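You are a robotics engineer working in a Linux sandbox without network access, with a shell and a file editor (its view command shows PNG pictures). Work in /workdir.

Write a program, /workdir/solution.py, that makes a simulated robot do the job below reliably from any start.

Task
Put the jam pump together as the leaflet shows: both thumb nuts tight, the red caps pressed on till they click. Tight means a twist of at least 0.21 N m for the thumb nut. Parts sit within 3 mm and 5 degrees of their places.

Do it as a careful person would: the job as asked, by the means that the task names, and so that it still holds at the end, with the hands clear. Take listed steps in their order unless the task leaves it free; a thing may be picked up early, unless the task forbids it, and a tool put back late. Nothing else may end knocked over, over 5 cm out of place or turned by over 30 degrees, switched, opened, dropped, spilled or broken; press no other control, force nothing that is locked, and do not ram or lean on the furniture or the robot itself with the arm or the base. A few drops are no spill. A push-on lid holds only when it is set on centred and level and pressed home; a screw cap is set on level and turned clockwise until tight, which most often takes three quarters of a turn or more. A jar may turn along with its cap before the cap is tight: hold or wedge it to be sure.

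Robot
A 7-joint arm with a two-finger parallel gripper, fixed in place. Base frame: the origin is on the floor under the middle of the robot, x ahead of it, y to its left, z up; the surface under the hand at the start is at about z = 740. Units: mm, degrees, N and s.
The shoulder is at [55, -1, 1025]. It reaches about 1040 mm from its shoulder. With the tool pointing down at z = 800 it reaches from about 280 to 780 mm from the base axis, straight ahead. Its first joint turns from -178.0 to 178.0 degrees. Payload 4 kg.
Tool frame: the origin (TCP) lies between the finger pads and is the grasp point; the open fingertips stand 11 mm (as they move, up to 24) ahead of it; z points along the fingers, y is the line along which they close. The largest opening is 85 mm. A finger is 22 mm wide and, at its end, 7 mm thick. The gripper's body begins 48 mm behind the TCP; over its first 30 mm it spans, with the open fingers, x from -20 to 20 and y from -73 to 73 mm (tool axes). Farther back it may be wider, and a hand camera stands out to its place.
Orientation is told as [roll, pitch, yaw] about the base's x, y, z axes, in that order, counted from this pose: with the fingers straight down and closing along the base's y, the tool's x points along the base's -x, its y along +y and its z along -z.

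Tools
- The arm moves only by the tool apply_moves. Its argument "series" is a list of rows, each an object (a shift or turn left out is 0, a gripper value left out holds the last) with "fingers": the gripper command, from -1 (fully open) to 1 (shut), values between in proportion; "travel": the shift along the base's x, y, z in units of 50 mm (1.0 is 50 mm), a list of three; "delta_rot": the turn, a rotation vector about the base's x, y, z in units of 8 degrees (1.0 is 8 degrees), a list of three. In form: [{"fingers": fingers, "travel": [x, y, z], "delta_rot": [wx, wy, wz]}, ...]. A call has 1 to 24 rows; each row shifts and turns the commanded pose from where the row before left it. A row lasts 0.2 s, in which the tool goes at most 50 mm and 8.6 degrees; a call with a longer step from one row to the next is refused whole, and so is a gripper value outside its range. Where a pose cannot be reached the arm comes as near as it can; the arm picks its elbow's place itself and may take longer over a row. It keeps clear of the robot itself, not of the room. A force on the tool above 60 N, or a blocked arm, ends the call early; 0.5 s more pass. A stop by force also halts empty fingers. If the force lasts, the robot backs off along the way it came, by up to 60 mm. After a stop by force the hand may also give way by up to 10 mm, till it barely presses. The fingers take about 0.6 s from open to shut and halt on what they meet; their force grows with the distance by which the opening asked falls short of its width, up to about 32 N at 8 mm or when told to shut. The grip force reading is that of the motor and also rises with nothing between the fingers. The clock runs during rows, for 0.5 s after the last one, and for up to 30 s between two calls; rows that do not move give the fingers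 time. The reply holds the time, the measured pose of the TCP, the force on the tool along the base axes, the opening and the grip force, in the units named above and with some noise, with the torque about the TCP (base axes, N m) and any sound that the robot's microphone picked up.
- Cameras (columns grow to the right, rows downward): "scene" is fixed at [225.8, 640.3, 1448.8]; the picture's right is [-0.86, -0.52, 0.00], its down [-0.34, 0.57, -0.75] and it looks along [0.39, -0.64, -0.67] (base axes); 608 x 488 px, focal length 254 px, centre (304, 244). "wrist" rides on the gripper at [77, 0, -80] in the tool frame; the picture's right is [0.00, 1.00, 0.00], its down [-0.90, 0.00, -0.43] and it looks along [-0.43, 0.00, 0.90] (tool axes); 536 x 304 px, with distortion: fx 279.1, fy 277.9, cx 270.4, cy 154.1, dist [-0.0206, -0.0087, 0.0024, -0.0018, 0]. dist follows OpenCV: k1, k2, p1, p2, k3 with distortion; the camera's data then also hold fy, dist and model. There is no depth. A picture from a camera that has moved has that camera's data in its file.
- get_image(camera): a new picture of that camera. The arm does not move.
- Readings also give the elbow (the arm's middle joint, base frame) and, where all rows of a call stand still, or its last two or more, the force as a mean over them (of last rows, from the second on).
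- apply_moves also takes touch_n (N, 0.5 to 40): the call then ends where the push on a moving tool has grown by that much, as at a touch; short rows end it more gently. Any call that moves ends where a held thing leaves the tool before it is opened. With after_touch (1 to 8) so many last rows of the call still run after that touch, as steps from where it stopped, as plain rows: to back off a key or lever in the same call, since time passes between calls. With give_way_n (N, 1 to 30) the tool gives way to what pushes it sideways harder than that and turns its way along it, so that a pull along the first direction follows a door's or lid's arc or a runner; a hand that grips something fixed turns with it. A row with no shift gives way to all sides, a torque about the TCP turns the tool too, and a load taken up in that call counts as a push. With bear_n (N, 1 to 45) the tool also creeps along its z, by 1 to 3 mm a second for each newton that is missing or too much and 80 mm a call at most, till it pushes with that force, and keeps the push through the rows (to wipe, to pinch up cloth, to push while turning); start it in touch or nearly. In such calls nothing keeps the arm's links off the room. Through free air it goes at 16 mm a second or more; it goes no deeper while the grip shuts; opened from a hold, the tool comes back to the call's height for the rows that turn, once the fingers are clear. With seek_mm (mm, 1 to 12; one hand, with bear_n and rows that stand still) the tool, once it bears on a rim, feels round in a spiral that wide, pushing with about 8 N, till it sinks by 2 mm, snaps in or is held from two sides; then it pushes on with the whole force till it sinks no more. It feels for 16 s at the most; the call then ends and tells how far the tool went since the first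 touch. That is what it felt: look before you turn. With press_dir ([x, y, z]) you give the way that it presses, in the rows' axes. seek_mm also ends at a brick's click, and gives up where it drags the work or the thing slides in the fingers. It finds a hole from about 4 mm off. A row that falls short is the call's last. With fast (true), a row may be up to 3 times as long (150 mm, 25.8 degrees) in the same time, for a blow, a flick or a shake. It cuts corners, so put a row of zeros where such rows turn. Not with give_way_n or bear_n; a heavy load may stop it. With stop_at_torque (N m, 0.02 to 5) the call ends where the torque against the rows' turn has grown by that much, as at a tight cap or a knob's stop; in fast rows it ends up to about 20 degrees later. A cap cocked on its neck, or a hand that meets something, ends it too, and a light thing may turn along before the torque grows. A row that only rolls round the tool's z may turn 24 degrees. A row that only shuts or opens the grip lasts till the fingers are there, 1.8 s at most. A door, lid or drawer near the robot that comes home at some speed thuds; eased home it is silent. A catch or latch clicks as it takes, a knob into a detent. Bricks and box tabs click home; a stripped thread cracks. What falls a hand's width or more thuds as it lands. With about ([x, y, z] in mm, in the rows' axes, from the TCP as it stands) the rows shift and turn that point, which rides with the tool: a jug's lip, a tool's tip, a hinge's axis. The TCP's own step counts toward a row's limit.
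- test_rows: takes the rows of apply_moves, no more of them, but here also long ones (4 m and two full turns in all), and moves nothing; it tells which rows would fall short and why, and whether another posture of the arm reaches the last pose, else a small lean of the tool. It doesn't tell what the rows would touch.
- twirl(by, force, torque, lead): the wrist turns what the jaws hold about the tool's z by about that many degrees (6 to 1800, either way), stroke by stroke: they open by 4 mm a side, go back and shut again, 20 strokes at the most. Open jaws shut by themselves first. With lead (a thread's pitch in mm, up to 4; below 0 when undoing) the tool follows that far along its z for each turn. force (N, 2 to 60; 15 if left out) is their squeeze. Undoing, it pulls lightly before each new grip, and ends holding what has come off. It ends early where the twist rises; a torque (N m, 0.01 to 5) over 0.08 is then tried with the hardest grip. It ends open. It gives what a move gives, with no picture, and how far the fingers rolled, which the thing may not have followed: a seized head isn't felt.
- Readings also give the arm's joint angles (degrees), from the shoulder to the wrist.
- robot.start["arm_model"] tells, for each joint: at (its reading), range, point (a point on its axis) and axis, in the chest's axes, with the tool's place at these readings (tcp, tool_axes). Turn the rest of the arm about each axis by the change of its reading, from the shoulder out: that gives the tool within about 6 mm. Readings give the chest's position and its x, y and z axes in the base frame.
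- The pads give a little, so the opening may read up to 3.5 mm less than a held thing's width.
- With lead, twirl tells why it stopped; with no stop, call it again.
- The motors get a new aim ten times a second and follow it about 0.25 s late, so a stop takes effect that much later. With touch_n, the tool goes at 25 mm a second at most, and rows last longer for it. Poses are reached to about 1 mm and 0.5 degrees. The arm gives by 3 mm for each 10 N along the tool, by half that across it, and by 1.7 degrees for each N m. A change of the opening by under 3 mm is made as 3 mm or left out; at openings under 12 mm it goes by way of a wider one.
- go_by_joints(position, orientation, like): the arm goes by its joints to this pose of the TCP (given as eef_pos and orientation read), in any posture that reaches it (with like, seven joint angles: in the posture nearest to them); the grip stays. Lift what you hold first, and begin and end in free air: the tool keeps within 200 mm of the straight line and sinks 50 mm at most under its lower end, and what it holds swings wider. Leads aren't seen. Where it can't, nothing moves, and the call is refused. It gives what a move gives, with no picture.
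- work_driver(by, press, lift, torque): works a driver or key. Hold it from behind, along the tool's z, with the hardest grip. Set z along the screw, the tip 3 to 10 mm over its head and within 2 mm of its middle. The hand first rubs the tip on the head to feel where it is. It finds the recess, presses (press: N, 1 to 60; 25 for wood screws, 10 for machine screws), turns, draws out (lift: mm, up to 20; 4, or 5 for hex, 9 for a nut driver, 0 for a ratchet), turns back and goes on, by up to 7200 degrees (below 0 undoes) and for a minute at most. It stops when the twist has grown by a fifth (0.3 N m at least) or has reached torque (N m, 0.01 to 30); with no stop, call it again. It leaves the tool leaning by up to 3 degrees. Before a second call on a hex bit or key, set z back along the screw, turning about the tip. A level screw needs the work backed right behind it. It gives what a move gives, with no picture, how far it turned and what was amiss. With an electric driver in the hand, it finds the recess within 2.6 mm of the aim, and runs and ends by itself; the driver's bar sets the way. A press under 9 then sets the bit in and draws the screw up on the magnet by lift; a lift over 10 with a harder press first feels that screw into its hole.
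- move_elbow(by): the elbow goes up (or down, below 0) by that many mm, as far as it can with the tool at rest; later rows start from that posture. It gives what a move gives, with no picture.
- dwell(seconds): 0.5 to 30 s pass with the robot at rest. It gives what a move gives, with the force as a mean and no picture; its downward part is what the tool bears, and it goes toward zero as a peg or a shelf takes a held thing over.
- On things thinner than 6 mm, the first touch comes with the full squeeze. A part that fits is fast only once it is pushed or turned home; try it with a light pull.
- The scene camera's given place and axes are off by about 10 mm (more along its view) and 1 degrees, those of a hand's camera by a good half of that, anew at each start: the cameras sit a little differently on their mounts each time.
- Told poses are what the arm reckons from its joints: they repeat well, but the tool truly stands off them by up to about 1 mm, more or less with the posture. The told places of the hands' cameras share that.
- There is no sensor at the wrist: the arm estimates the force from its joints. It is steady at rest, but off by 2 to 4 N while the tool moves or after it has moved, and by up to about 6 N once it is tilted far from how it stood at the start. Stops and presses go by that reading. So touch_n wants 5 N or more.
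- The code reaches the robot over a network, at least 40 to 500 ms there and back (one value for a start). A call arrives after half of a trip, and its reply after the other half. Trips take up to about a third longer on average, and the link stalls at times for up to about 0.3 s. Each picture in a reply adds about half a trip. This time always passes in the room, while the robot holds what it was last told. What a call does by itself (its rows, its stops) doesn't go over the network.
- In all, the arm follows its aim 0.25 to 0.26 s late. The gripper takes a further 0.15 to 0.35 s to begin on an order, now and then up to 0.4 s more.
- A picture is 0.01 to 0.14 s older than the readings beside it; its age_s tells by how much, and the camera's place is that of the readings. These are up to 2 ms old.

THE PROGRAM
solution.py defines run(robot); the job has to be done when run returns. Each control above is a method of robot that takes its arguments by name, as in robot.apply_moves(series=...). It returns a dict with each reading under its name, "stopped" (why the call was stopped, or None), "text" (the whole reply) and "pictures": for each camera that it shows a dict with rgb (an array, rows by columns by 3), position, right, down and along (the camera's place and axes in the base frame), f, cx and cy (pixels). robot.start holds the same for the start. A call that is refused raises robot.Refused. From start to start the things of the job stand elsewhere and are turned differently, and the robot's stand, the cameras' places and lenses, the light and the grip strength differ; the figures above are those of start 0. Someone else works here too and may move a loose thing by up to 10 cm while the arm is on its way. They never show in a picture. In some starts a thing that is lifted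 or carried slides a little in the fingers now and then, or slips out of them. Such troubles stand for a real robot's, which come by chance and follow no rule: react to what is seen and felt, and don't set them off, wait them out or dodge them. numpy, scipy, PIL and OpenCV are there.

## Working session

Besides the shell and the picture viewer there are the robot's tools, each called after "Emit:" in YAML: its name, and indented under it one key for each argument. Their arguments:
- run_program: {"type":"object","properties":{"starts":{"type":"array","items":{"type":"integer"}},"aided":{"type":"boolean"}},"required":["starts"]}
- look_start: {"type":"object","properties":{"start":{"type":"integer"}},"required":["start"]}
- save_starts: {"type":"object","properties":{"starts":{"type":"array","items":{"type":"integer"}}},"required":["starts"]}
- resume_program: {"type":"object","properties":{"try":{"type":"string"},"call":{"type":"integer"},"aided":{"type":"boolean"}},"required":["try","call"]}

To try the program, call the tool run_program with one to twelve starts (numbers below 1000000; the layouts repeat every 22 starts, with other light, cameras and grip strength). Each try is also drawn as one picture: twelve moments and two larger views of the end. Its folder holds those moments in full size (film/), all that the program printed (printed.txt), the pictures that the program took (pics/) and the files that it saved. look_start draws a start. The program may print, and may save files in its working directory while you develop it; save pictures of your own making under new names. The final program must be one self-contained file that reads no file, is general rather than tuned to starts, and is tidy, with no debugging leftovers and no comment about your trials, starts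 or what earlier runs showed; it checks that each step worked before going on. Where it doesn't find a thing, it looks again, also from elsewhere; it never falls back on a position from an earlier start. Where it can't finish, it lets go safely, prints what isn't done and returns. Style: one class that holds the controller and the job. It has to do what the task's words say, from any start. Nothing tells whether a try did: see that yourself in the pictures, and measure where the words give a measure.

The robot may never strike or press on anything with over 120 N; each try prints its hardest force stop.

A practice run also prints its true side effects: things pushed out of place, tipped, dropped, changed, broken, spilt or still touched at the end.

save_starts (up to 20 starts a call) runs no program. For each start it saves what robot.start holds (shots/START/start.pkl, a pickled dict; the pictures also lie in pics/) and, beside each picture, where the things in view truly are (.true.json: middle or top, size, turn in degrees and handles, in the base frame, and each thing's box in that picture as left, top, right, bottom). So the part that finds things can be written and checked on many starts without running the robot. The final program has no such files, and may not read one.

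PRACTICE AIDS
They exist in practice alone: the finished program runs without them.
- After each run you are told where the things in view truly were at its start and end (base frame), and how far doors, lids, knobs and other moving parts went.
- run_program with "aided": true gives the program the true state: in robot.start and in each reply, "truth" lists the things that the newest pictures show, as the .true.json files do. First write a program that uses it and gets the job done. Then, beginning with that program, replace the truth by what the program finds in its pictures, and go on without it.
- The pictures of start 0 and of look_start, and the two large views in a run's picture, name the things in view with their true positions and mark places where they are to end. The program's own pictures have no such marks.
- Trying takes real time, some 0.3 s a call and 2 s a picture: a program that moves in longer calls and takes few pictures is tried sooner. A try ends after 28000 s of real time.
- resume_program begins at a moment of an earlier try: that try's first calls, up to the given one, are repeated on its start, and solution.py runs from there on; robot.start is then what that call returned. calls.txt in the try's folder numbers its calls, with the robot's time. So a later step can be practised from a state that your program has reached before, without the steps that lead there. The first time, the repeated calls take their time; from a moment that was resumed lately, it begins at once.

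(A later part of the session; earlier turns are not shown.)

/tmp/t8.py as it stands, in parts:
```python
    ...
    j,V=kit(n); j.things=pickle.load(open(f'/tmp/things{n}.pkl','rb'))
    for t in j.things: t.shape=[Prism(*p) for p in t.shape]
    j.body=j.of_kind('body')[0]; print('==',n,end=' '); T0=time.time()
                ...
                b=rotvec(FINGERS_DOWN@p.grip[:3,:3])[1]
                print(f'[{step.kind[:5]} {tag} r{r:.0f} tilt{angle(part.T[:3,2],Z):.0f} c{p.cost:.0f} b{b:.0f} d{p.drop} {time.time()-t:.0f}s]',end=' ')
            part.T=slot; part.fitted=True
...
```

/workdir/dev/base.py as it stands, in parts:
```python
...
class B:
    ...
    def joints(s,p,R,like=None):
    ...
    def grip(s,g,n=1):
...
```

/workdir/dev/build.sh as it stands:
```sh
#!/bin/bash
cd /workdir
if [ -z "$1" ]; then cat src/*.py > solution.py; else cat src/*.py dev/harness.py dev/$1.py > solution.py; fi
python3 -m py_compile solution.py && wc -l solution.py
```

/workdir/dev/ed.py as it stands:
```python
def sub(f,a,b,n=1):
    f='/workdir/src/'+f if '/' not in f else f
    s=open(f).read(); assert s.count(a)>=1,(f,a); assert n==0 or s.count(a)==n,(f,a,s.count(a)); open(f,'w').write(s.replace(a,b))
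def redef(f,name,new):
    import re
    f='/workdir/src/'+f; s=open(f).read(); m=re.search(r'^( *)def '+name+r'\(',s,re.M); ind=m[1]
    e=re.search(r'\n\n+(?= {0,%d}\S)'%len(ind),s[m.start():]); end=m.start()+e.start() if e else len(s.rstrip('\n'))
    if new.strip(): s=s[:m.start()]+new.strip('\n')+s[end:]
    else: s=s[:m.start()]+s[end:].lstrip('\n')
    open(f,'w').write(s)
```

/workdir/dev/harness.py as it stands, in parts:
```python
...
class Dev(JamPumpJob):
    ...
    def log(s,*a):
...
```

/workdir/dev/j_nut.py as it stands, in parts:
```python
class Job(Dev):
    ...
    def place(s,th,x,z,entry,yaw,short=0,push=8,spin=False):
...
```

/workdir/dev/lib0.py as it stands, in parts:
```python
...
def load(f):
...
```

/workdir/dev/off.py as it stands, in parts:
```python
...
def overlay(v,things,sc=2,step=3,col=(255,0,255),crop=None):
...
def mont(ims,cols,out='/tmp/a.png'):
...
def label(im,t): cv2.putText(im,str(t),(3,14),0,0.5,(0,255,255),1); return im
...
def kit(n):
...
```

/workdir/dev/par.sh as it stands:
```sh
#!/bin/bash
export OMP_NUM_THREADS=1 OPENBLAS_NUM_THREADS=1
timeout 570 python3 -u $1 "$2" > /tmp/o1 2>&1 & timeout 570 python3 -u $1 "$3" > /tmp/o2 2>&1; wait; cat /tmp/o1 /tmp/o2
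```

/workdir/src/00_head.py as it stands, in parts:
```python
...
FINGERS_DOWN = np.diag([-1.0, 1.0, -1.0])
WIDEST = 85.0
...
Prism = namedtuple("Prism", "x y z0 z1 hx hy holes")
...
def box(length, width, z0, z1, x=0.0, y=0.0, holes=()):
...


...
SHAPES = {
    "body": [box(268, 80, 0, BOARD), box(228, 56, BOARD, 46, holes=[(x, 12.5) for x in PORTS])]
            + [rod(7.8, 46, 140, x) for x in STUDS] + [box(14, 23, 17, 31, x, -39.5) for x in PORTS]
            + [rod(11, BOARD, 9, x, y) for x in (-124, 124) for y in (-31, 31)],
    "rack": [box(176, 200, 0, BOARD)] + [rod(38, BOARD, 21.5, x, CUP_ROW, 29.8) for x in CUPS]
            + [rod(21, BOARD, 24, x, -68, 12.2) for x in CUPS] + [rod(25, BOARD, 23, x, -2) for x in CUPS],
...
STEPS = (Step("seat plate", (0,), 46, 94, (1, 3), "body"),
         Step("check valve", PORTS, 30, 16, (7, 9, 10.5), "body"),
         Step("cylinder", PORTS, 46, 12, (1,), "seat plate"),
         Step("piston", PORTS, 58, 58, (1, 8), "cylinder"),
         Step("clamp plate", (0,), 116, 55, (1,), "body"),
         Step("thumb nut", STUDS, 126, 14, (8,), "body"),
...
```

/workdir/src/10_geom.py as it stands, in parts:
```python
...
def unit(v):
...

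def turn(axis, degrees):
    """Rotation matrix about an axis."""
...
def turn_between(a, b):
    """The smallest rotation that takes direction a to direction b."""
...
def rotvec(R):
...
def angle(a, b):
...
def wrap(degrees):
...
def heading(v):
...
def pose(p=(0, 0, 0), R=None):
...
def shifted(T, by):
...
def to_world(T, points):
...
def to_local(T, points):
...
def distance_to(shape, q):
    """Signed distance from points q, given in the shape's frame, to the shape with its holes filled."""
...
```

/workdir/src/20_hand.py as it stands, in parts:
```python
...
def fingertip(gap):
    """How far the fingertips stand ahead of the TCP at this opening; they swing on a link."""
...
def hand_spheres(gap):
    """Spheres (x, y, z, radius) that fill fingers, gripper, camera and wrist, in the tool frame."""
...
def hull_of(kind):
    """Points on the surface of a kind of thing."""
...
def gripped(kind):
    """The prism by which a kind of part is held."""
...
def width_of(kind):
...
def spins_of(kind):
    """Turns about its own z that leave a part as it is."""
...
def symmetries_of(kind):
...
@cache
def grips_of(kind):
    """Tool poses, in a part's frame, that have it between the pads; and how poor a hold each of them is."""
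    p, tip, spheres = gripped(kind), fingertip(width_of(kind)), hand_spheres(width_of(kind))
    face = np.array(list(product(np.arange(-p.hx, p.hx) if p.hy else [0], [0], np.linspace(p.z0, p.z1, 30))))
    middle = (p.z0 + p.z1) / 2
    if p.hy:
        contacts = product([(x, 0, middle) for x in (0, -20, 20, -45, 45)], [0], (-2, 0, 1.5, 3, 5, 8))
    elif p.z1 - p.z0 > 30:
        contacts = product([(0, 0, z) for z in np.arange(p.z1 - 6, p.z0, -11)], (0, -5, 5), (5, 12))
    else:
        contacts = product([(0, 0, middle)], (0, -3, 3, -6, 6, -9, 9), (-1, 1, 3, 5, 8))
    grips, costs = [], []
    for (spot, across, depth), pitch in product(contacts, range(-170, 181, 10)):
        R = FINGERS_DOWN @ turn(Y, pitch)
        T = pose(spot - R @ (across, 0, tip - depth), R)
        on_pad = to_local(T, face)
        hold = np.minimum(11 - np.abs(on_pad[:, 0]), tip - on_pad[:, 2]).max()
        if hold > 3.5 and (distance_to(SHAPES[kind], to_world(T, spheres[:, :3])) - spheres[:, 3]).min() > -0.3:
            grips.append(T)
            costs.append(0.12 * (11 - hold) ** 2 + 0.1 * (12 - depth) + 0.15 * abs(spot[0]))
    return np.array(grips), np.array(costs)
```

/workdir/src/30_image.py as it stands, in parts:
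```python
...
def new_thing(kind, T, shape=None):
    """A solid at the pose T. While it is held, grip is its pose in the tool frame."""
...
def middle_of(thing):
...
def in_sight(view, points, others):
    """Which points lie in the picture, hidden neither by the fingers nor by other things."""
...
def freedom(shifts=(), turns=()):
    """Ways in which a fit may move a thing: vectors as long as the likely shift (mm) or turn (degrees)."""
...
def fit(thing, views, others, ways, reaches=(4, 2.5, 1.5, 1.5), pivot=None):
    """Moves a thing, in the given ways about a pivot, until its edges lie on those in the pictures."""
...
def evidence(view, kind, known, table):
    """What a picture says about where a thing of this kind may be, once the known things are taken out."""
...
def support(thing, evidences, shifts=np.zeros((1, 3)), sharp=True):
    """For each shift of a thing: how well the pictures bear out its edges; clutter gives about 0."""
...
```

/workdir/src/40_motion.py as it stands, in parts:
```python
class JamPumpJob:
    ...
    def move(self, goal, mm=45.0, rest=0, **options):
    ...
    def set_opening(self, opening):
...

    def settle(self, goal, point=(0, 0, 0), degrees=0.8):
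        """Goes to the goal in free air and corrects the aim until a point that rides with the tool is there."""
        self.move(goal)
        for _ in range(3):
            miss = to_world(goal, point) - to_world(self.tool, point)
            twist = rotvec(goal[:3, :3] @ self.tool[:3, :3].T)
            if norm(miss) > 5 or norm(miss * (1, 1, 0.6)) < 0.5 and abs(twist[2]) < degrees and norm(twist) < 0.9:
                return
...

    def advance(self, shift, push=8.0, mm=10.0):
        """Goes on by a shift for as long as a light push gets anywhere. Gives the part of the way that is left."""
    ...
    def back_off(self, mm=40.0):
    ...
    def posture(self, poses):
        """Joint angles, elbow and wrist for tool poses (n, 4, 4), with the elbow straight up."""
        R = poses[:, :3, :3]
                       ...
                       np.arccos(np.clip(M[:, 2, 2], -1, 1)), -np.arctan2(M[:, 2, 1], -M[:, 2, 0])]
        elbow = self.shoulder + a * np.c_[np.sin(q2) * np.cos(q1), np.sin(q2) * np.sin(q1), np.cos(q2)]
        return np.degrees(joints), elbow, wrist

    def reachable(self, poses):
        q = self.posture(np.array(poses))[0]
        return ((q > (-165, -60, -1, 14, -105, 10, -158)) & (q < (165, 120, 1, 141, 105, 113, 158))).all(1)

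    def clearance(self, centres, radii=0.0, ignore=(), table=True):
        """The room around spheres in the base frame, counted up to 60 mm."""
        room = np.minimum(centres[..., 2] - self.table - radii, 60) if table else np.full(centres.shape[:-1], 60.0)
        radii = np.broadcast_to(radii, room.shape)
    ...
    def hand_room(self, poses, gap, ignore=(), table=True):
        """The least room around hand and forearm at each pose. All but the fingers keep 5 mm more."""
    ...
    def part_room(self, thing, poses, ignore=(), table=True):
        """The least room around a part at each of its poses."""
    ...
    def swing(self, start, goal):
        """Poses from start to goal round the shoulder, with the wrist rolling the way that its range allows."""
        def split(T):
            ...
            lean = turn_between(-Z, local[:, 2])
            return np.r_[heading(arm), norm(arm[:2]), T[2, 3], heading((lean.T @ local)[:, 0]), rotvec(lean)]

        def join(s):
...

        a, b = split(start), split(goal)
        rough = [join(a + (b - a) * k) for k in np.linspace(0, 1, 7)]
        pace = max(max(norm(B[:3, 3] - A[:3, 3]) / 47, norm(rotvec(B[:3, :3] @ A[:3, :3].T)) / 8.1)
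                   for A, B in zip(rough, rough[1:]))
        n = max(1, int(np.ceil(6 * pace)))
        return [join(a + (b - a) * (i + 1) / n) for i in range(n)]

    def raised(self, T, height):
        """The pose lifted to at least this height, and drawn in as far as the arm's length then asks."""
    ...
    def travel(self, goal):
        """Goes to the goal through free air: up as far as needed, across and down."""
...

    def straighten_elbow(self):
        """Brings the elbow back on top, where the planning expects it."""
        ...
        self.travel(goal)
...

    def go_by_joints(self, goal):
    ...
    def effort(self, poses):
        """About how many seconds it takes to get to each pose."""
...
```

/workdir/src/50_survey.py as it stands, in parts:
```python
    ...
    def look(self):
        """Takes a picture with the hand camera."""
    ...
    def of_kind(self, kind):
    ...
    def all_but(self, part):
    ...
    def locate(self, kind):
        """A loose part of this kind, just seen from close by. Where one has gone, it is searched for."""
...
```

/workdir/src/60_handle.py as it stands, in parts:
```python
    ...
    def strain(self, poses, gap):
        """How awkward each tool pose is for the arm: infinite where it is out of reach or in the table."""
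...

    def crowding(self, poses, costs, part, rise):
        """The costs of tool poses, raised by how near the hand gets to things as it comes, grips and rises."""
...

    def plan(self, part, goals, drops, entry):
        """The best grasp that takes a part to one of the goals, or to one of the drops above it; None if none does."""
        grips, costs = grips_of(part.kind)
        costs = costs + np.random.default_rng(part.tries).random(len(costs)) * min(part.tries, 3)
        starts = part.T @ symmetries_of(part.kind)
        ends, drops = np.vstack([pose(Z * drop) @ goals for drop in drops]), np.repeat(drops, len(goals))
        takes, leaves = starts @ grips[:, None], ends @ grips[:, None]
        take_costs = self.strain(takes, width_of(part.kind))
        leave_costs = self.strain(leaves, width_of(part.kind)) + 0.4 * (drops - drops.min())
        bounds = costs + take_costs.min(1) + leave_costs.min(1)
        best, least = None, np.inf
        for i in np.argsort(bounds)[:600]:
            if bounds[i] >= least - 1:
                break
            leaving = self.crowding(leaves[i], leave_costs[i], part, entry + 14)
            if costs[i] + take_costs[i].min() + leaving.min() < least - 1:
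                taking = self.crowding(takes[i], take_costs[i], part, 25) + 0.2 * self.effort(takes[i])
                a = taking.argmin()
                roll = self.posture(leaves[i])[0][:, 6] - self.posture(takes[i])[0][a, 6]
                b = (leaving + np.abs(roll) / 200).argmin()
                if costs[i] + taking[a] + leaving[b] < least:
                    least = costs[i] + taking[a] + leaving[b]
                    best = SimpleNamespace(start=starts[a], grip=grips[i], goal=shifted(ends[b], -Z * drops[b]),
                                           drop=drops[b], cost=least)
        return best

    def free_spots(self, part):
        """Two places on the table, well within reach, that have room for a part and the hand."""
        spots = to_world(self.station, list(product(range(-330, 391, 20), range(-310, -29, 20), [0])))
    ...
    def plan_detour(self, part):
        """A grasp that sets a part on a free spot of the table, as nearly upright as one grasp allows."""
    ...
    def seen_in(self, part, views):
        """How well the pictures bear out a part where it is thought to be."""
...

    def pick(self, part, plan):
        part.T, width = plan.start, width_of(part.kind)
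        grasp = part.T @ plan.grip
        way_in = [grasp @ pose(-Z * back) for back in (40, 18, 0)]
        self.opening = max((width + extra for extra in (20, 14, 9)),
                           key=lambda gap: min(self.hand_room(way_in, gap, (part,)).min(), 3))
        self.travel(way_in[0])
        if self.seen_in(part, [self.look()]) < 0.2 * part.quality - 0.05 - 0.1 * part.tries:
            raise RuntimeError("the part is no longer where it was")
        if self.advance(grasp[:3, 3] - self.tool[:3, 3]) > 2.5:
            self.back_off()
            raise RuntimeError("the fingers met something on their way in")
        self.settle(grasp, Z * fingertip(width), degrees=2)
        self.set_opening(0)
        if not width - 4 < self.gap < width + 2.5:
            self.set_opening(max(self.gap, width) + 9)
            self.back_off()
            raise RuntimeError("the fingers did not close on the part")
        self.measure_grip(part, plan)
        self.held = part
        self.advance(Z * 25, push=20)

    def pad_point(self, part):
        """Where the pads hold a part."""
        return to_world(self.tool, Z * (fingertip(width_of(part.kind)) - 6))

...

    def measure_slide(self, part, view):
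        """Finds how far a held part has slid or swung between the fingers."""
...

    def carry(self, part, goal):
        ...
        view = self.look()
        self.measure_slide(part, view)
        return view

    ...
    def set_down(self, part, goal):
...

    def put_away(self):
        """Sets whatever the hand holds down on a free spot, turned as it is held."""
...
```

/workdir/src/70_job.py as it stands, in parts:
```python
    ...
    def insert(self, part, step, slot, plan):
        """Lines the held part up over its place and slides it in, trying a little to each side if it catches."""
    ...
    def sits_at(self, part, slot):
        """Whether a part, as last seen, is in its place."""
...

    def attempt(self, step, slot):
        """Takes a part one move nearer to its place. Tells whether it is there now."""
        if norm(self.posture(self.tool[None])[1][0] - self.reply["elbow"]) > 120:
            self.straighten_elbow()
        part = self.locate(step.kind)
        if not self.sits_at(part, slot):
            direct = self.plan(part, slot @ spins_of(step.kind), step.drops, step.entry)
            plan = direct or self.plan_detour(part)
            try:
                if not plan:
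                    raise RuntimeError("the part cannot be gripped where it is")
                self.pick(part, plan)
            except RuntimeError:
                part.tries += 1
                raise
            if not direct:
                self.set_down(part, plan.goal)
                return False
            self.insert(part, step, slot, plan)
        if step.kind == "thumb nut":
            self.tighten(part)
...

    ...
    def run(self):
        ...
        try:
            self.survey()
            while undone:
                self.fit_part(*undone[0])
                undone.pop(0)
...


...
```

```bash
cd /workdir; sed -i 's/    for t in j.things: t.shape=\[Prism(\*p) for p in t.shape\]$/    for t in j.things: t.shape=[Prism(*p) for p in t.shape]; vars(t).update({**vars(new_thing("mat",None)),**vars(t)})/' /tmp/t8.py dev/off.py;  dev/par.sh /tmp/t8.py "range(0,11)" "range(11,22)"
```

```text
== 0 [yoke bar NONE r790 0s] 11s
== 1 [yoke bar NONE r878 0s] 4s
== 2 [check  r460 tilt0 c12 b-10 d10.5 6s] 11s
== 3 [check  r501 tilt90 c16 b-30 d10.5 1s] 5s
== 4 6s
== 5 [seat   r612 tilt0 c4 b10 d3 0s] [check  r712 tilt0 c5 b0 d10.5 1s] [check  r398 tilt0 c4 b0 d10.5 1s] [check  r734 tilt0 c6 b10 d10.5 2s] [cylin  r433 tilt0 c0 b0 d1 0s] [cylin  r353 tilt0 c0 b0 d1 0s] [cylin  r421 tilt0 c0 b0 d1 0s] [pisto  r655 tilt0 c0 b0 d1 0s] [pisto  r638 tilt0 c0 b0 d1 0s] [pisto  r627 tilt0 c0 b0 d1 0s] [clamp  r699 tilt0 c1 b0 d1 0s] [thumb  r484 tilt0 c1 b0 d8 0s] [thumb  r404 tilt0 c1 b0 d8 0s] [yoke   r617 tilt0 c1 b0 d1 0s] [rod c  r422 tilt0 c1 b0 d2 0s] [rod c  r732 tilt0 c3 b-10 d2 0s] [rod c  r729 tilt0 c3 b-10 d2 0s] 6s
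== 6 4s
== 7 [clamp  r725 tilt0 c11 b20 d1 0s] [rod cap NONE r495 13s] 18s
== 8 6s
== 9 5s
== 10 [clamp plate NONE r745 0s] 5s
== 11 5s
== 12 4s
== 13 7s
== 14 5s
== 15 [clamp  r726 tilt0 c11 b20 d1 0s] [yoke bar NONE r777 0s] 7s
== 16 5s
== 17 6s
== 18 [cylin  r387 tilt90 c9 b-80 d1 1s] 6s
== 19 [yoke bar NONE r831 0s] 8s
== 20 [check  r528 tilt90 c13 b80 d10.5 0s] 4s
== 21 [check  r590 tilt90 c20 b80 d10.5 0s] 5s
```

```bash
cd /workdir; cat >> dev/off.py <<'E'
def full(n):
    j,V=kit(n); j.things=pickle.load(open(f'/tmp/things{n}.pkl','rb'))
    for t in j.things: t.shape=[Prism(*p) for p in t.shape]; vars(t).update({**vars(new_thing("mat",None)),**vars(t)})
    j.body=j.of_kind('body')[0]; return j,V
E
cat > /tmp/v.py <<'E'
exec(open('/workdir/dev/off.py').read())
ims=[]
for n,kind in ((0,'yoke bar'),(1,'yoke bar'),(15,'yoke bar'),(19,'yoke bar'),(7,'rod cap'),(2,'check valve')):
    j,V=full(n); p=min(j.of_kind(kind),key=lambda p:distance_to(j.body.shape,to_local(j.body.T,middle_of(p))))
    print(n,kind,to_local(j.body.T,p.T[:3,3]),wrap(heading(p.T[:3,0])-heading(p.T[:3,3]-j.shoulder)),j.hand_length,j.upper_arm,j.forearm)
    vs=sorted(V,key=lambda v:norm(v.T[:3,3]-p.T[:3,3])-1000*in_sight(v,to_world(p.T,hull_of(kind)),j.all_but(p)).mean())
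    ims.append(label(overlay(vs[0],[],2.5,crop=(middle_of(p),420)),n))
mont(ims,3)
E
python3 /tmp/v.py
```

```text
0 yoke bar [218.54 214.5   -0.  ] 99.33040364154192 309.50016155084637 420.76865377544476 314.3822355032167
1 yoke bar [276.57 223.5    3.71] 70.31663529169262 309.7000807232701 420.7559387578505 314.4181610530792
15 yoke bar [240.17 170.43   5.2 ] 81.51869555060728 309.60008074934336 420.7251596945444 314.42698675527197
19 yoke bar [417.2   82.33  -0.  ] -106.60015964755905 309.70001614465576 420.7167336819395 314.47844123246347
7 rod cap [ 88.1  -37.64   6.  ] 48.5047322797742 309.6004037465067 420.72657391707503 314.44225224991635
2 check valve [-31.9  -54.81  -0.  ] -4.043093072567757 309.6006621439949 420.76697826706896 314.4387698741998
```

View /tmp/a.png

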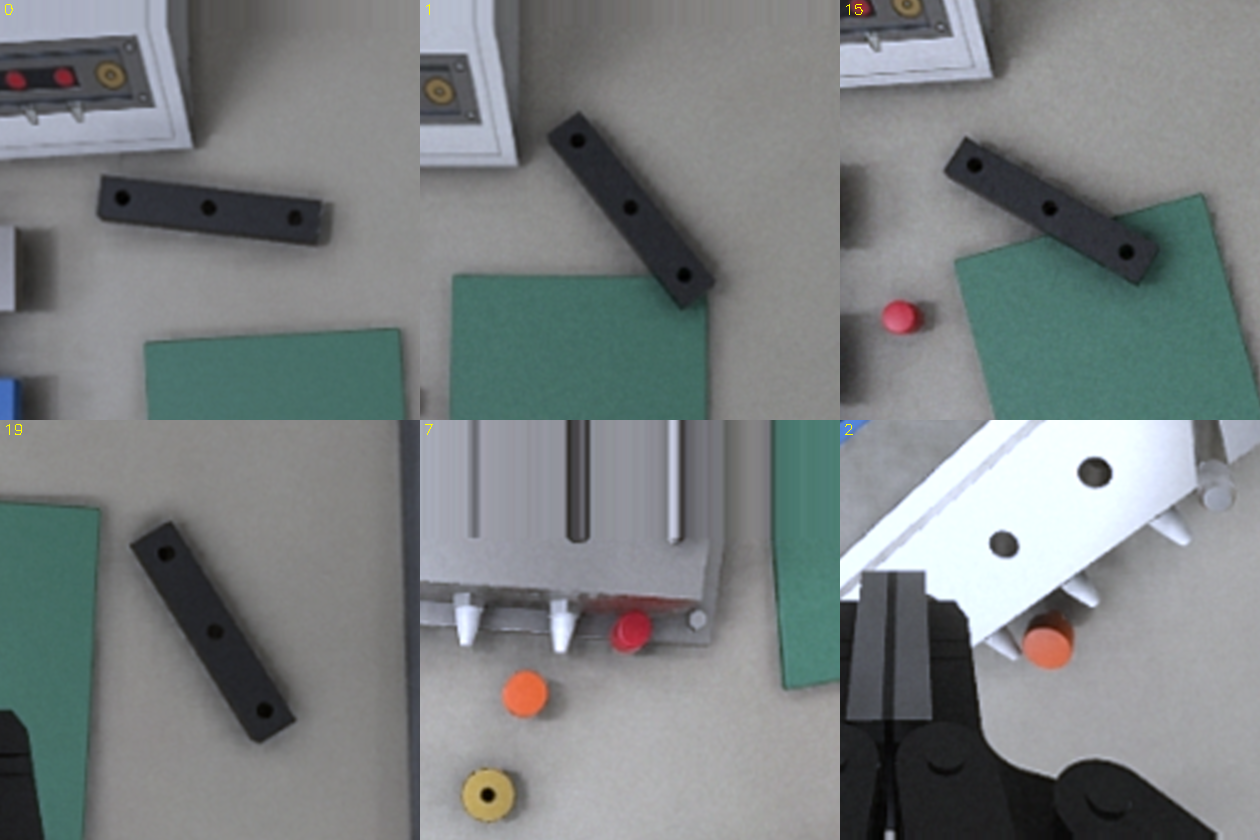

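```bash
cd /workdir; cat > /tmp/v.py <<'E'
exec(open('/workdir/dev/off.py').read())
j,V=full(7); p=min(j.of_kind('rod cap'),key=lambda p:distance_to(j.body.shape,to_local(j.body.T,middle_of(p))))
for step in STEPS[:-1]:
    for x,part in zip(step.places,j.of_kind(step.kind)): part.T=j.body.T@pose((x,0,step.z))
print(j.robot.start['arm_model']['range'])
for yaw,s in ((90,-1),(270,1)):
  for b in (0,10,15,20,30,40):
    R=j.body.T[:3,:3]@turn(Z,yaw)@FINGERS_DOWN@turn(Y,s*b); T=pose(middle_of(p)-R@(0,0,fingertip(18.5)-1),R)
    sp=hand_spheres(27.5); room=j.clearance(to_world(T,sp[:,:3]),sp[:,3]+5*(sp[:,3]>15),(p,))
    print(yaw,b,j.posture(T[None])[0][0].round(),j.reachable([T]),room.min().round(1),sp[room.argmin()],j.hand_room([T],18.5,(p,)))
E
python3 /tmp/v.py
```

```text
[[-175.0, 175.0], [-126.0, 126.0], [-175.0, 175.0], [2.0, 145.0], [-175.0, 175.0], [-117.0, 117.0], [-175.0, 175.0]]
90 0 [ -49.   44.   -0.   96.    0.   40. -176.] [False] -27.4 [-44.   0. -97.  21.] [-27.43]
90 10 [ -49.   40.   -0.  108.   -2.   22. -174.] [False] -22.6 [-44.   0. -97.  21.] [-22.58]
90 15 [ -49.   38.   -0.  114.   -5.   13. -171.] [False] -12.7 [-44.   0. -97.  21.] [-12.65]
90 20 [ -50.   38.   -0.  119.  -26.    4. -149.] [False] -5.0 [-44.   0. -97.  21.] [-4.96]
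90 30 [ -50.   39.   -0.  129. -171.   18.   -3.] [False] 1.1 [-7.5  17.25 20.21  3.5 ] [0.89]
90 40 [ -51.   45.   -0.  138. -174.   42.    0.] [False] 2.3 [-7.5  17.25 20.21  3.5 ] [2.]
270 0 [-49.  44.  -0.  96.   0.  40.   4.] [ True] -20.5 [   0.    0. -112.   40.] [-20.54]
270 10 [-49.  40.  -0. 108.  -2.  22.   6.] [ True] -13.9 [ 84.   0. -93.  21.] [-13.89]
270 15 [-49.  38.  -0. 114.  -5.  13.   9.] [ True] -23.0 [ 84.   0. -93.  21.] [-23.03]
270 20 [-50.  38.  -0. 119. -26.   4.  31.] [False] -19.8 [ 84.   0. -93.  21.] [-19.85]
270 30 [ -50.   39.   -0.  129. -171.   18.  177.] [False] -11.0 [ 84.   0. -93.  21.] [-11.01]
270 40 [ -51.   45.   -0.  138. -174.   42. -180.] [False] 2.3 [ 7.5  17.25 20.21  3.5 ] [2.]
```

```bash
cd /workdir; cat > /tmp/e.py <<'E'
exec(open('/workdir/dev/ed.py').read())
redef('20_hand.py','grips_of','''
def grips_of(kind):
    """Ways to have a part between the pads: the tool's pose in the part's frame as it is held and as it is
    taken, the width that the fingers then span, and how poor a hold it is. A plate or bar that is hard to
    reach may be taken askew: it lines up with the pads as they shut.
    """
    p, width = gripped(kind), width_of(kind)
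    tip, spheres, middle = fingertip(width), hand_spheres(width), Z * (p.z0 + p.z1) / 2
    face = np.array(list(product(np.arange(-p.hx, p.hx) if p.hy else [0], [0], np.linspace(p.z0, p.z1, 30))))
    askew = [(0, 0)]
    if p.hy:
        contacts = product([middle + X * x for x in (0, -20, 20, -45, 45)], [0], (-2, 0, 1.5, 3, 5, 8))
        askew += [(0, roll) for roll in (-9, -6, -3, 3, 6, 9)]
        askew += [(sign * skew, 0) for sign in (1, -1) for skew in (10, 20, 30, 40, 50) if skew * p.hx < 3300]
    elif p.z1 - p.z0 > 30:
        contacts = product([Z * z for z in np.arange(p.z1 - 6, p.z0, -11)], (0, -5, 5), (5, 12))
    else:
        contacts = product([middle], (0, -3, 3, -6, 6, -9, 9), (-1, 1, 3, 5, 8))
    ways = []
    for (spot, across, depth), pitch in product(contacts, range(-170, 181, 10)):
        R = FINGERS_DOWN @ turn(Y, pitch)
        T = pose(spot - R @ (across, 0, tip - depth), R)
        on_pad = to_local(T, face)
        hold = np.minimum(11 - np.abs(on_pad[:, 0]), tip - on_pad[:, 2]).max()
        if hold > 3.5 and (distance_to(SHAPES[kind], to_world(T, spheres[:, :3])) - spheres[:, 3]).min() > -0.3:
            cost = 0.12 * (11 - hold) ** 2 + 0.1 * (12 - depth) + 0.15 * abs(spot[0])
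            for skew, roll in askew[:1 if spot[0] else None]:
                taken = pose(spot, turn(Z, skew) @ turn(X, roll)) @ pose(-spot) @ T
                span = (width + 24 * np.sin(np.radians(abs(skew)))) / np.cos(np.radians(skew)) + abs(roll) / 6
                ways.append((T, taken, span, cost + 0.4 * abs(roll) + 0.2 * abs(skew) + 4 * bool(skew)))
    return [np.array(column) for column in zip(*ways)]
''')
sub('40_motion.py','''        elbow = self.shoulder + a *''','''        bent_back = np.abs(joints[:, 4]) > 1.8
        joints[bent_back, 4:] = np.radians(wrap(np.degrees(joints[bent_back, 4:]) * (1, -1, 1) + (180, 0, 180)))
        elbow = self.shoulder + a *''')
redef('40_motion.py','reachable','''
    def reachable(self, poses):
        q = self.posture(np.array(poses))[0]
        in_range = ((q > (-165, -60, -1, 14, -105, -55, -158)) & (q < (165, 120, 1, 141, 105, 113, 158))).all(1)
        roll = q[:, 6] + q[:, 4] * np.cos(np.radians(q[:, 5]))
        return in_range & (np.abs(roll) < 160) & ((q[:, 5] > -12) | (np.abs(q[:, 4]) < 35))
''')
redef('60_handle.py','crowding','''
    def crowding(self, poses, costs, part, opening, rise):
        """The costs of tool poses, raised by how near the hand gets to things as it comes, grips and rises."""
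        width, room = width_of(part.kind), np.where(np.isfinite(costs), 60.0, 0.0)
        for gap, back, up in ((width, 0, 0), (opening, 0, 0), (opening, 18, 0), (opening, 40, 0),
                              (width, 0, rise / 2), (width, 0, rise)):
            free = room > 0.7
            if free.any():
                moved = pose(Z * up) @ poses[free] @ pose(-Z * back)
                room[free] = np.minimum(room[free], self.hand_room(moved, gap, (part,))) * self.reachable(moved)
        return np.where(room > 0.7, costs + 0.6 * np.maximum(4.5 - room, 0) ** 2, np.inf)
''')
redef('60_handle.py','plan','''
    def plan(self, part, goals, drops, entry):
        """The best grasp that takes a part to one of the goals, or to one of the drops above it; None if none does."""
        (grips, taken, spans, costs), width = grips_of(part.kind), width_of(part.kind)
        costs = costs + np.random.default_rng(part.tries).random(len(costs)) * min(2 * part.tries, 6)
        ends, drops = np.vstack([pose(Z * drop) @ goals for drop in drops]), np.repeat(drops, len(goals))
        takes, leaves = part.T @ symmetries_of(part.kind) @ taken[:, None], ends @ grips[:, None]
        take_costs, leave_costs = self.strain(takes, width), self.strain(leaves, width) + 0.5 * (drops - drops.min())
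        bounds = costs + take_costs.min(1) + leave_costs.min(1)
        best, least = None, np.inf
        for i in np.argsort(bounds)[:600]:
            if bounds[i] >= least - 1:
                break
            leaving = self.crowding(leaves[i], leave_costs[i], part, width + 9, entry + 14)
            if costs[i] + take_costs[i].min() + leaving.min() >= least - 1:
                continue
            taking = self.crowding(takes[i], take_costs[i], part, spans[i] + 9, 25) + 0.2 * self.effort(takes[i])
            if spans[i] > width + 3:
                taking[self.part_room(part, pose(Z * 5) @ takes[i] @ inv(grips[i])) < 0] = np.inf
            a = taking.argmin()
            roll = self.posture(leaves[i])[0][:, 6] - self.posture(takes[i])[0][a, 6]
            b = (leaving + np.abs(roll) / 200).argmin()
            if costs[i] + taking[a] + leaving[b] < least:
                least = costs[i] + taking[a] + leaving[b]
                best = SimpleNamespace(grasp=takes[i, a], span=spans[i], grip=inv(grips[i]), drop=drops[b],
                                       goal=shifted(ends[b], -Z * drops[b]), cost=least)
        return best
''')
redef('60_handle.py','pick','''
    def pick(self, part, plan):
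        width = width_of(part.kind)
        way_in = [plan.grasp @ pose(-Z * back) for back in (40, 18, 0)]
        self.opening = opening = max((min(plan.span + extra, WIDEST) for extra in (20, 14, 9)),
                                     key=lambda gap: min(self.hand_room(way_in, gap, (part,)).min(), 3))
        self.travel(way_in[0])
        if self.seen_in(part, [self.look()]) < 0.2 * part.quality - 0.05 - 0.1 * part.tries:
            raise RuntimeError("the part is no longer where it was")
        if self.advance(plan.grasp[:3, 2] * 40) > 2.5:
            self.back_off()
            raise RuntimeError("the fingers met something on their way in")
        self.settle(plan.grasp, Z * fingertip(width), mm=0.8, degrees=2)
        self.set_opening(0)
        if not width - 4 < self.gap < width + 2.5:
            self.set_opening(opening)
            self.back_off()
            raise RuntimeError("the fingers did not close on the part")
        pivot, closing = self.pad_point(), self.tool[:3, 1]
        part.T = pose(pivot, turn_between(plan.grasp[:3, 1], closing)) @ pose(-pivot) @ plan.grasp @ plan.grip
        part.grip = inv(self.tool) @ shifted(part.T, closing * (closing @ (pivot - part.T[:3, 3])))
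        self.measure_grip(part, self.look(), along=2, down=0, swing=0 if part.level else 2)
        self.held = part
        self.advance(Z * 25, push=20)
''')
redef('60_handle.py','pad_point','''
    def pad_point(self):
        """About where the pads hold a part."""
        return to_world(self.tool, Z * (fingertip(self.gap) - 6))
''')
redef('60_handle.py','measure_slide','')
redef('60_handle.py','measure_grip','''
    def measure_grip(self, part, view, along, down, swing):
        """Finds how a part sits between the pads, given about how far it may have slid and swung there."""
        closing, pivot, before = self.tool[:3, 1], self.pad_point(), self.tool @ part.grip
        level = unit(np.cross(closing, Z))
        evidences = [evidence(view, part.kind, [], self.table)]
        slides = np.array(list(product(*(np.arange(-4 * mm, 4 * mm + 0.1, 0.5) for mm in (along, down)))))
        shifts, doubts = slides @ (level, Z), np.abs(slides) @ (0.02 / np.maximum((along, down), 0.1))
        found = []
        for degrees in np.arange(-4 * swing, 4 * swing + 0.1, 2):
            part.T = pose(pivot, turn(closing, degrees)) @ pose(-pivot) @ before
            quality = support(part, evidences, shifts, sharp=False) - doubts - 0.005 * abs(degrees)
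            found.append((quality.max(), shifted(part.T, shifts[quality.argmax()])))
        part.T = max(found, key=lambda pair: pair[0])[1]
        ways = freedom((level * along / 4, closing * 0.3, Z * down / 4), (closing * swing * part.span / 500,))
        fit(part, [view], [], ways, (3, 2, 1.5), pivot)
        part.grip = inv(self.tool) @ part.T
''')
sub('60_handle.py','self.measure_slide(part, view)','self.measure_grip(part, view, along=0.5, down=3, swing=5)')
sub('40_motion.py','point=(0, 0, 0), degrees=0.8):','point=(0, 0, 0), mm=0.5, degrees=2.0):')
sub('40_motion.py','(1, 1, 0.6)) < 0.5','(1, 1, 0.6)) < mm')
sub('60_handle.py',', mm=0.8, degrees=2)',', mm=0.8)')
sub('70_job.py',', degrees=2)',')',2)
E
python3 /tmp/e.py; sed -i 's/ d{p.drop}/ d{p.drop} sp{p.span:.0f} q{j.posture(p.grasp[None])[0][0,3:].round()}/; s/ or n==5//' /tmp/t8.py; dev/par.sh /tmp/t8.py "(0,1,2,3,7,10)" "(11,15,17,18,19,20,21)"; cat > /tmp/v.py <<'E'
exec(open('/workdir/dev/off.py').read())
j,V=kit(7); rng=np.random.default_rng(0); bad=0;tot=0
def rnd():
    while 1:
        T=pose((rng.uniform(350,850),0,rng.uniform(770,1000)),turn(turn(Z,rng.uniform(0,360))@X,rng.uniform(0,80)*rng.random())@turn(Z,rng.uniform(0,360))@FINGERS_DOWN)
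        if j.reachable([T])[0]: return T
for k in range(1500):
    A,B=rnd(),rnd(); q=j.posture(np.array([A]+j.swing(A,B)))[0]
    ok=q[:,5]>30
    if (np.abs(q[ok,6])>172).any() or q[:,5].max()>116 or q[:,3].max()>145 or q[:,3].min()<5:
        bad+=1
        if bad<12: print(q[0,3:].round(),q[-1,3:].round(),np.abs(q[:,3:]).max(0).round(),q[:,3].min().round())
print(bad)
E
python3 /tmp/v.py
```

```text
== 0 [yoke   r790 tilt0 c16 b-30 d1 sp34 q[ 21.  30.  72. -80.] 0s] 12s
== 1 [yoke   r878 tilt3 c17 b-50 d1 sp42 q[ 31. -52.  48.  82.] 0s] 5s
== 2 [check  r460 tilt0 c12 b10 d10.5 sp23 q[ 111.  -17.   25. -119.] 7s] 12s
== 3 [check  r501 tilt90 c17 b-60 d9.0 sp23 q[ 90. -36.  53. -47.] 1s] 5s
== 7 [rod cap NONE r495 14s] 20s
== 10 6s
== 11 6s
== 15 [yoke   r777 tilt5 c16 b30 d1 sp42 q[  33.  -25.   64. -110.] 1s] 9s
== 17 7s
== 18 [cylin  r387 tilt90 c9 b80 d1 sp36 q[ 98.  10.  53. 143.] 1s] 7s
== 19 [yoke   r831 tilt0 c18 b30 d1 sp42 q[  25.  -27.   60. -117.] 0s] 9s
== 20 [check  r528 tilt90 c14 b70 d10.5 sp23 q[115.  49.   9. -68.] 0s] 5s
== 21 [check DET r590 tilt90 c4 b-90 d0 sp23 q[ 70.   0.  54. -11.] 1s] 7s
[ 65.  -1.  63. 150.] [ 75.  61.  80. 127.] [ 75.  61.  80. 179.] 65.0
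[ 96.  -0.  56. -94.] [ 130.  -70.   48. -112.] [130.  70.  56. 177.] 96.0
[ 99.  53.  73. 117.] [  81.    0.   65. -121.] [ 99.  53.  73. 176.] 81.0
[  31.  -69.   86. -152.] [ 59.  -5. 106. -76.] [ 59.  69. 106. 178.] 31.0
[ 131.  -25.   32. -120.] [ 125.  -49.   60. -111.] [131.  49.  60. 179.] 125.0
[135. -69.  53. -79.] [ 117.    0.   46. -139.] [135.  69.  53. 179.] 117.0
[133. -69.  65. -66.] [132. -51.  58.  43.] [135.  69.  65. 179.] 132.0
[62. -1. 63. 41.] [125.  88.  56. 100.] [125.  88.  63. 175.] 62.0
[ 64.  70.  71. 136.] [  56.   -1.   74. -104.] [ 67.  70.  74. 177.] 56.0
[110.  35.  54. 135.] [  28.   -6.   82. -129.] [110.  35.  82. 177.] 28.0
[94. 23. 75. 79.] [ 135.  -72.   61. -118.] [135.  72.  75. 174.] 94.0
17
```

```bash
cd /workdir; cat > /tmp/e.py <<'E'
exec(open('/workdir/dev/ed.py').read())
sub('40_motion.py','-55, -158)) & (q < (165, 120, 1, 141, 105, 113, 158))','-55, -164)) & (q < (165, 120, 1, 142, 105, 113, 164))')
sub('40_motion.py','(np.abs(roll) < 160)','(np.abs(roll) < 164)')
sub('40_motion.py','''        a, b = split(start), split(goal)
        rough = [join(a + (b - a) * k) for k in np.linspace(0, 1, 7)]
        pace = max(max(norm(B[:3, 3] - A[:3, 3]) / 47, norm(rotvec(B[:3, :3] @ A[:3, :3].T)) / 8.1)
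                   for A, B in zip(rough, rough[1:]))
        n = max(1, int(np.ceil(6 * pace)))
        return [join(a + (b - a) * (i + 1) / n) for i in range(n)]
''','''        a, b = split(start), split(goal)
        rough = [join(a + (b - a) * k) for k in np.linspace(0, 1, 7)]
        pace = max(max(norm(B[:3, 3] - A[:3, 3]) / 47, norm(rotvec(B[:3, :3] @ A[:3, :3].T)) / 8.1)
                   for A, B in zip(rough, rough[1:]))
        n = max(1, int(np.ceil(6 * pace)))
        return [join(a + (b - a) * (i + 1) / n) for i in range(n)]
''')
sub('40_motion.py','''            return np.r_[heading(arm), norm(arm[:2]), T[2, 3], heading((lean.T @ local)[:, 0]), rotvec(lean)]
''','''            joint = self.posture(T[None])[0][0, 6]
            roll = joint + wrap(heading((lean.T @ local)[:, 0]) - joint)
            return np.r_[heading(arm), norm(arm[:2]), T[2, 3], roll, rotvec(lean)]
''')
sub('70_job.py','''    def attempt(self, step, slot):
        """Takes a part one move nearer to its place. Tells whether it is there now."""
        if norm(self.posture(self.tool[None])[1][0] - self.reply["elbow"]) > 120:
            self.straighten_elbow()
        part = self.locate(step.kind)
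        if not self.sits_at(part, slot):
            direct = self.plan(part, slot @ spins_of(step.kind), step.drops, step.entry)
            plan = direct or self.plan_detour(part)
            try:
                if not plan:
                    raise RuntimeError("the part cannot be gripped where it is")
                self.pick(part, plan)
            except RuntimeError:
                part.tries += 1
                raise
            if not direct:
                self.set_down(part, plan.goal)
                return False
            self.insert(part, step, slot, plan)
''','''    def clear_round_pump(self):
        """Moves parts that stand right by the body to free spots, before the growing pump shuts them in."""
        for kind in ("thumb nut", "yoke bar", "rod cap"):
            for part in self.of_kind(kind):
                self.things.append(new_thing("pump", self.body.T, [box(230, 56, 0, 150), box(130, 28, 0, 180)]))
                shut_in = norm(middle_of(part) - self.body.T[:3, 3]) < 170 and not self.plan_detour(part)
                self.things.pop()
                try:
                    if shut_in and not self.held and self.inspect(part):
                        self.move_aside(part)
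                except RuntimeError as trouble:
                    print(f"{kind}: {trouble}")

    def attempt(self, step, slot):
        """Takes a part one move nearer to its place. Tells whether it is there now."""
        self.straighten_arm()
        part = self.locate(step.kind)
        if not self.sits_at(part, slot):
            plan = self.plan(part, slot @ spins_of(step.kind), step.drops, step.entry)
            if not plan:
                self.move_aside(part)
                return False
            self.pick(part, plan)
            self.insert(part, step, slot, plan)
''')
sub('70_job.py','''            self.survey()
''','''            self.survey()
            self.clear_round_pump()
''')
sub('60_handle.py','''    def put_away(self):''','''    def move_aside(self, part):
        plan = self.plan_detour(part)
        if not plan:
            part.tries += 1
            raise RuntimeError("the part cannot be gripped where it is")
        self.pick(part, plan)
        self.set_down(part, plan.goal)
        part.tries -= 1

    def put_away(self):''')
sub('60_handle.py','''        self.travel(way_in[0])
        if self.seen_in(part, [self.look()]) < 0.2 * part.quality - 0.05 - 0.1 * part.tries:''','''        part.tries += 1
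        self.travel(way_in[0])
        if self.seen_in(part, [self.look()]) < 0.2 * part.quality + 0.05 - 0.1 * part.tries:''')
redef('40_motion.py','straighten_elbow','''
    def straighten_arm(self):
        """Brings elbow and wrist back to the posture that the planning expects, if they have drifted from it."""
        joints, elbow, _ = self.posture(self.tool[None])
        if norm(elbow[0] - self.reply["elbow"]) > 130 or abs(joints[0, 4] - self.reply["joint angles"][4]) > 90:
            bearing = heading(self.body.T[:3, 3] - self.shoulder)
            goal = pose(np.r_[self.shoulder[:2], self.table + 340] + turn(Z, bearing) @ X * 470,
                        turn(Z, bearing) @ turn(Y, -15) @ turn(Z, 180) @ FINGERS_DOWN)
            self.move(self.raised(self.aim, self.table + 260))
            self.go_by_joints(goal)
''')
E
python3 /tmp/e.py; python3 /tmp/v.py
cat > dev/j_full.py <<'E'
def fmt(t): return f"{t.kind[:7]} {middle_of(t)} ax{angle(t.T[:3,2],Z):.1f} h{heading(t.T[:3,0]):.1f} q{t.quality:.2f}{'L' if t.level else 'f'}"
class Job(Dev):
    MAXCALLS=1300; MAXSIM=2000; MAXREAL=2500
    truth=None
    def look(s):
        v=super().look(); return v
    def command(s,c,**k):
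        r=super().command(c,**k)
        if c=='get_image': s.truth=r.get('truth')
        return r
    def tr(s,p):
        L=[t for t in s.truth or [] if t['name']==p.kind]
        if not L: return ''
        t=min(L,key=lambda t:norm(t['centre']-middle_of(p))); return f" ERR {middle_of(p)-t['centre']} tilt {t['tilt']} yaw {t['yaw']}"
    def survey(s):
        super().survey(); s.log('SURVEY table',s.table,'mount',(inv(s.told_mount)@s.mount)[:3,3])
        for t in s.things: s.log('  T',fmt(t))
    def inspect(s,p):
        r=super().inspect(p); s.log('INSPECT',r,fmt(p),s.tr(p)); return r
    def search(s,kind,*a,**k):
        r=super().search(kind,*a,**k); s.log('  search',' | '.join(fmt(p) for p in r[:4])); return r
    def plan(s,p,*a):
        t=time.time(); r=super().plan(p,*a)
        s.log('PLAN',p.kind,f'{time.time()-t:.0f}s',r and f'cost {r.cost:.1f} grip {r.grip[:3,3]} pitch {rotvec(FINGERS_DOWN@r.grip[:3,:3].T)[1]:.0f} drop {r.drop} span {r.span:.0f} q {s.posture(r.grasp[None])[0][0].round()}'); return r
    def seen_in(s,p,v):
        r=super().seen_in(p,v); s.log('SEEN',round(r,2),s.tr(p),s.reply['joint angles']); return r
    def measure_grip(s,p,v,**k):
        g=p.grip.copy(); super().measure_grip(p,v,**k)
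        s.log('GRIP',k['down'],'d',p.grip[:3,3]-g[:3,3],'rot',rotvec(p.grip[:3,:3]@g[:3,:3].T),'q',support(p,[evidence(v,p.kind,[],s.table)]),s.tr(p))
    def advance(s,sh,**k):
        r=super().advance(sh,**k)
        if r>1.5: s.log('LEFT',round(r,1),'of',round(norm(sh),1))
        return r
    def check(s,p,slot):
        try: super().check(p,slot)
        finally: s.log('CHECK',fmt(p),to_local(slot,p.T[:3,3]),s.tr(p))
    def attempt(s,step,slot):
        s.log('ATTEMPT',step.kind)
        try: return super().attempt(step,slot)
        except RuntimeError as e: s.log('TROUBLE',e); raise
E
dev/build.sh j_full
```

```text
[130. -50.  50. 162.] [126. -13. -49. 150.] [133.  95.  50. 177.] 126.0
1
1571 solution.py
```

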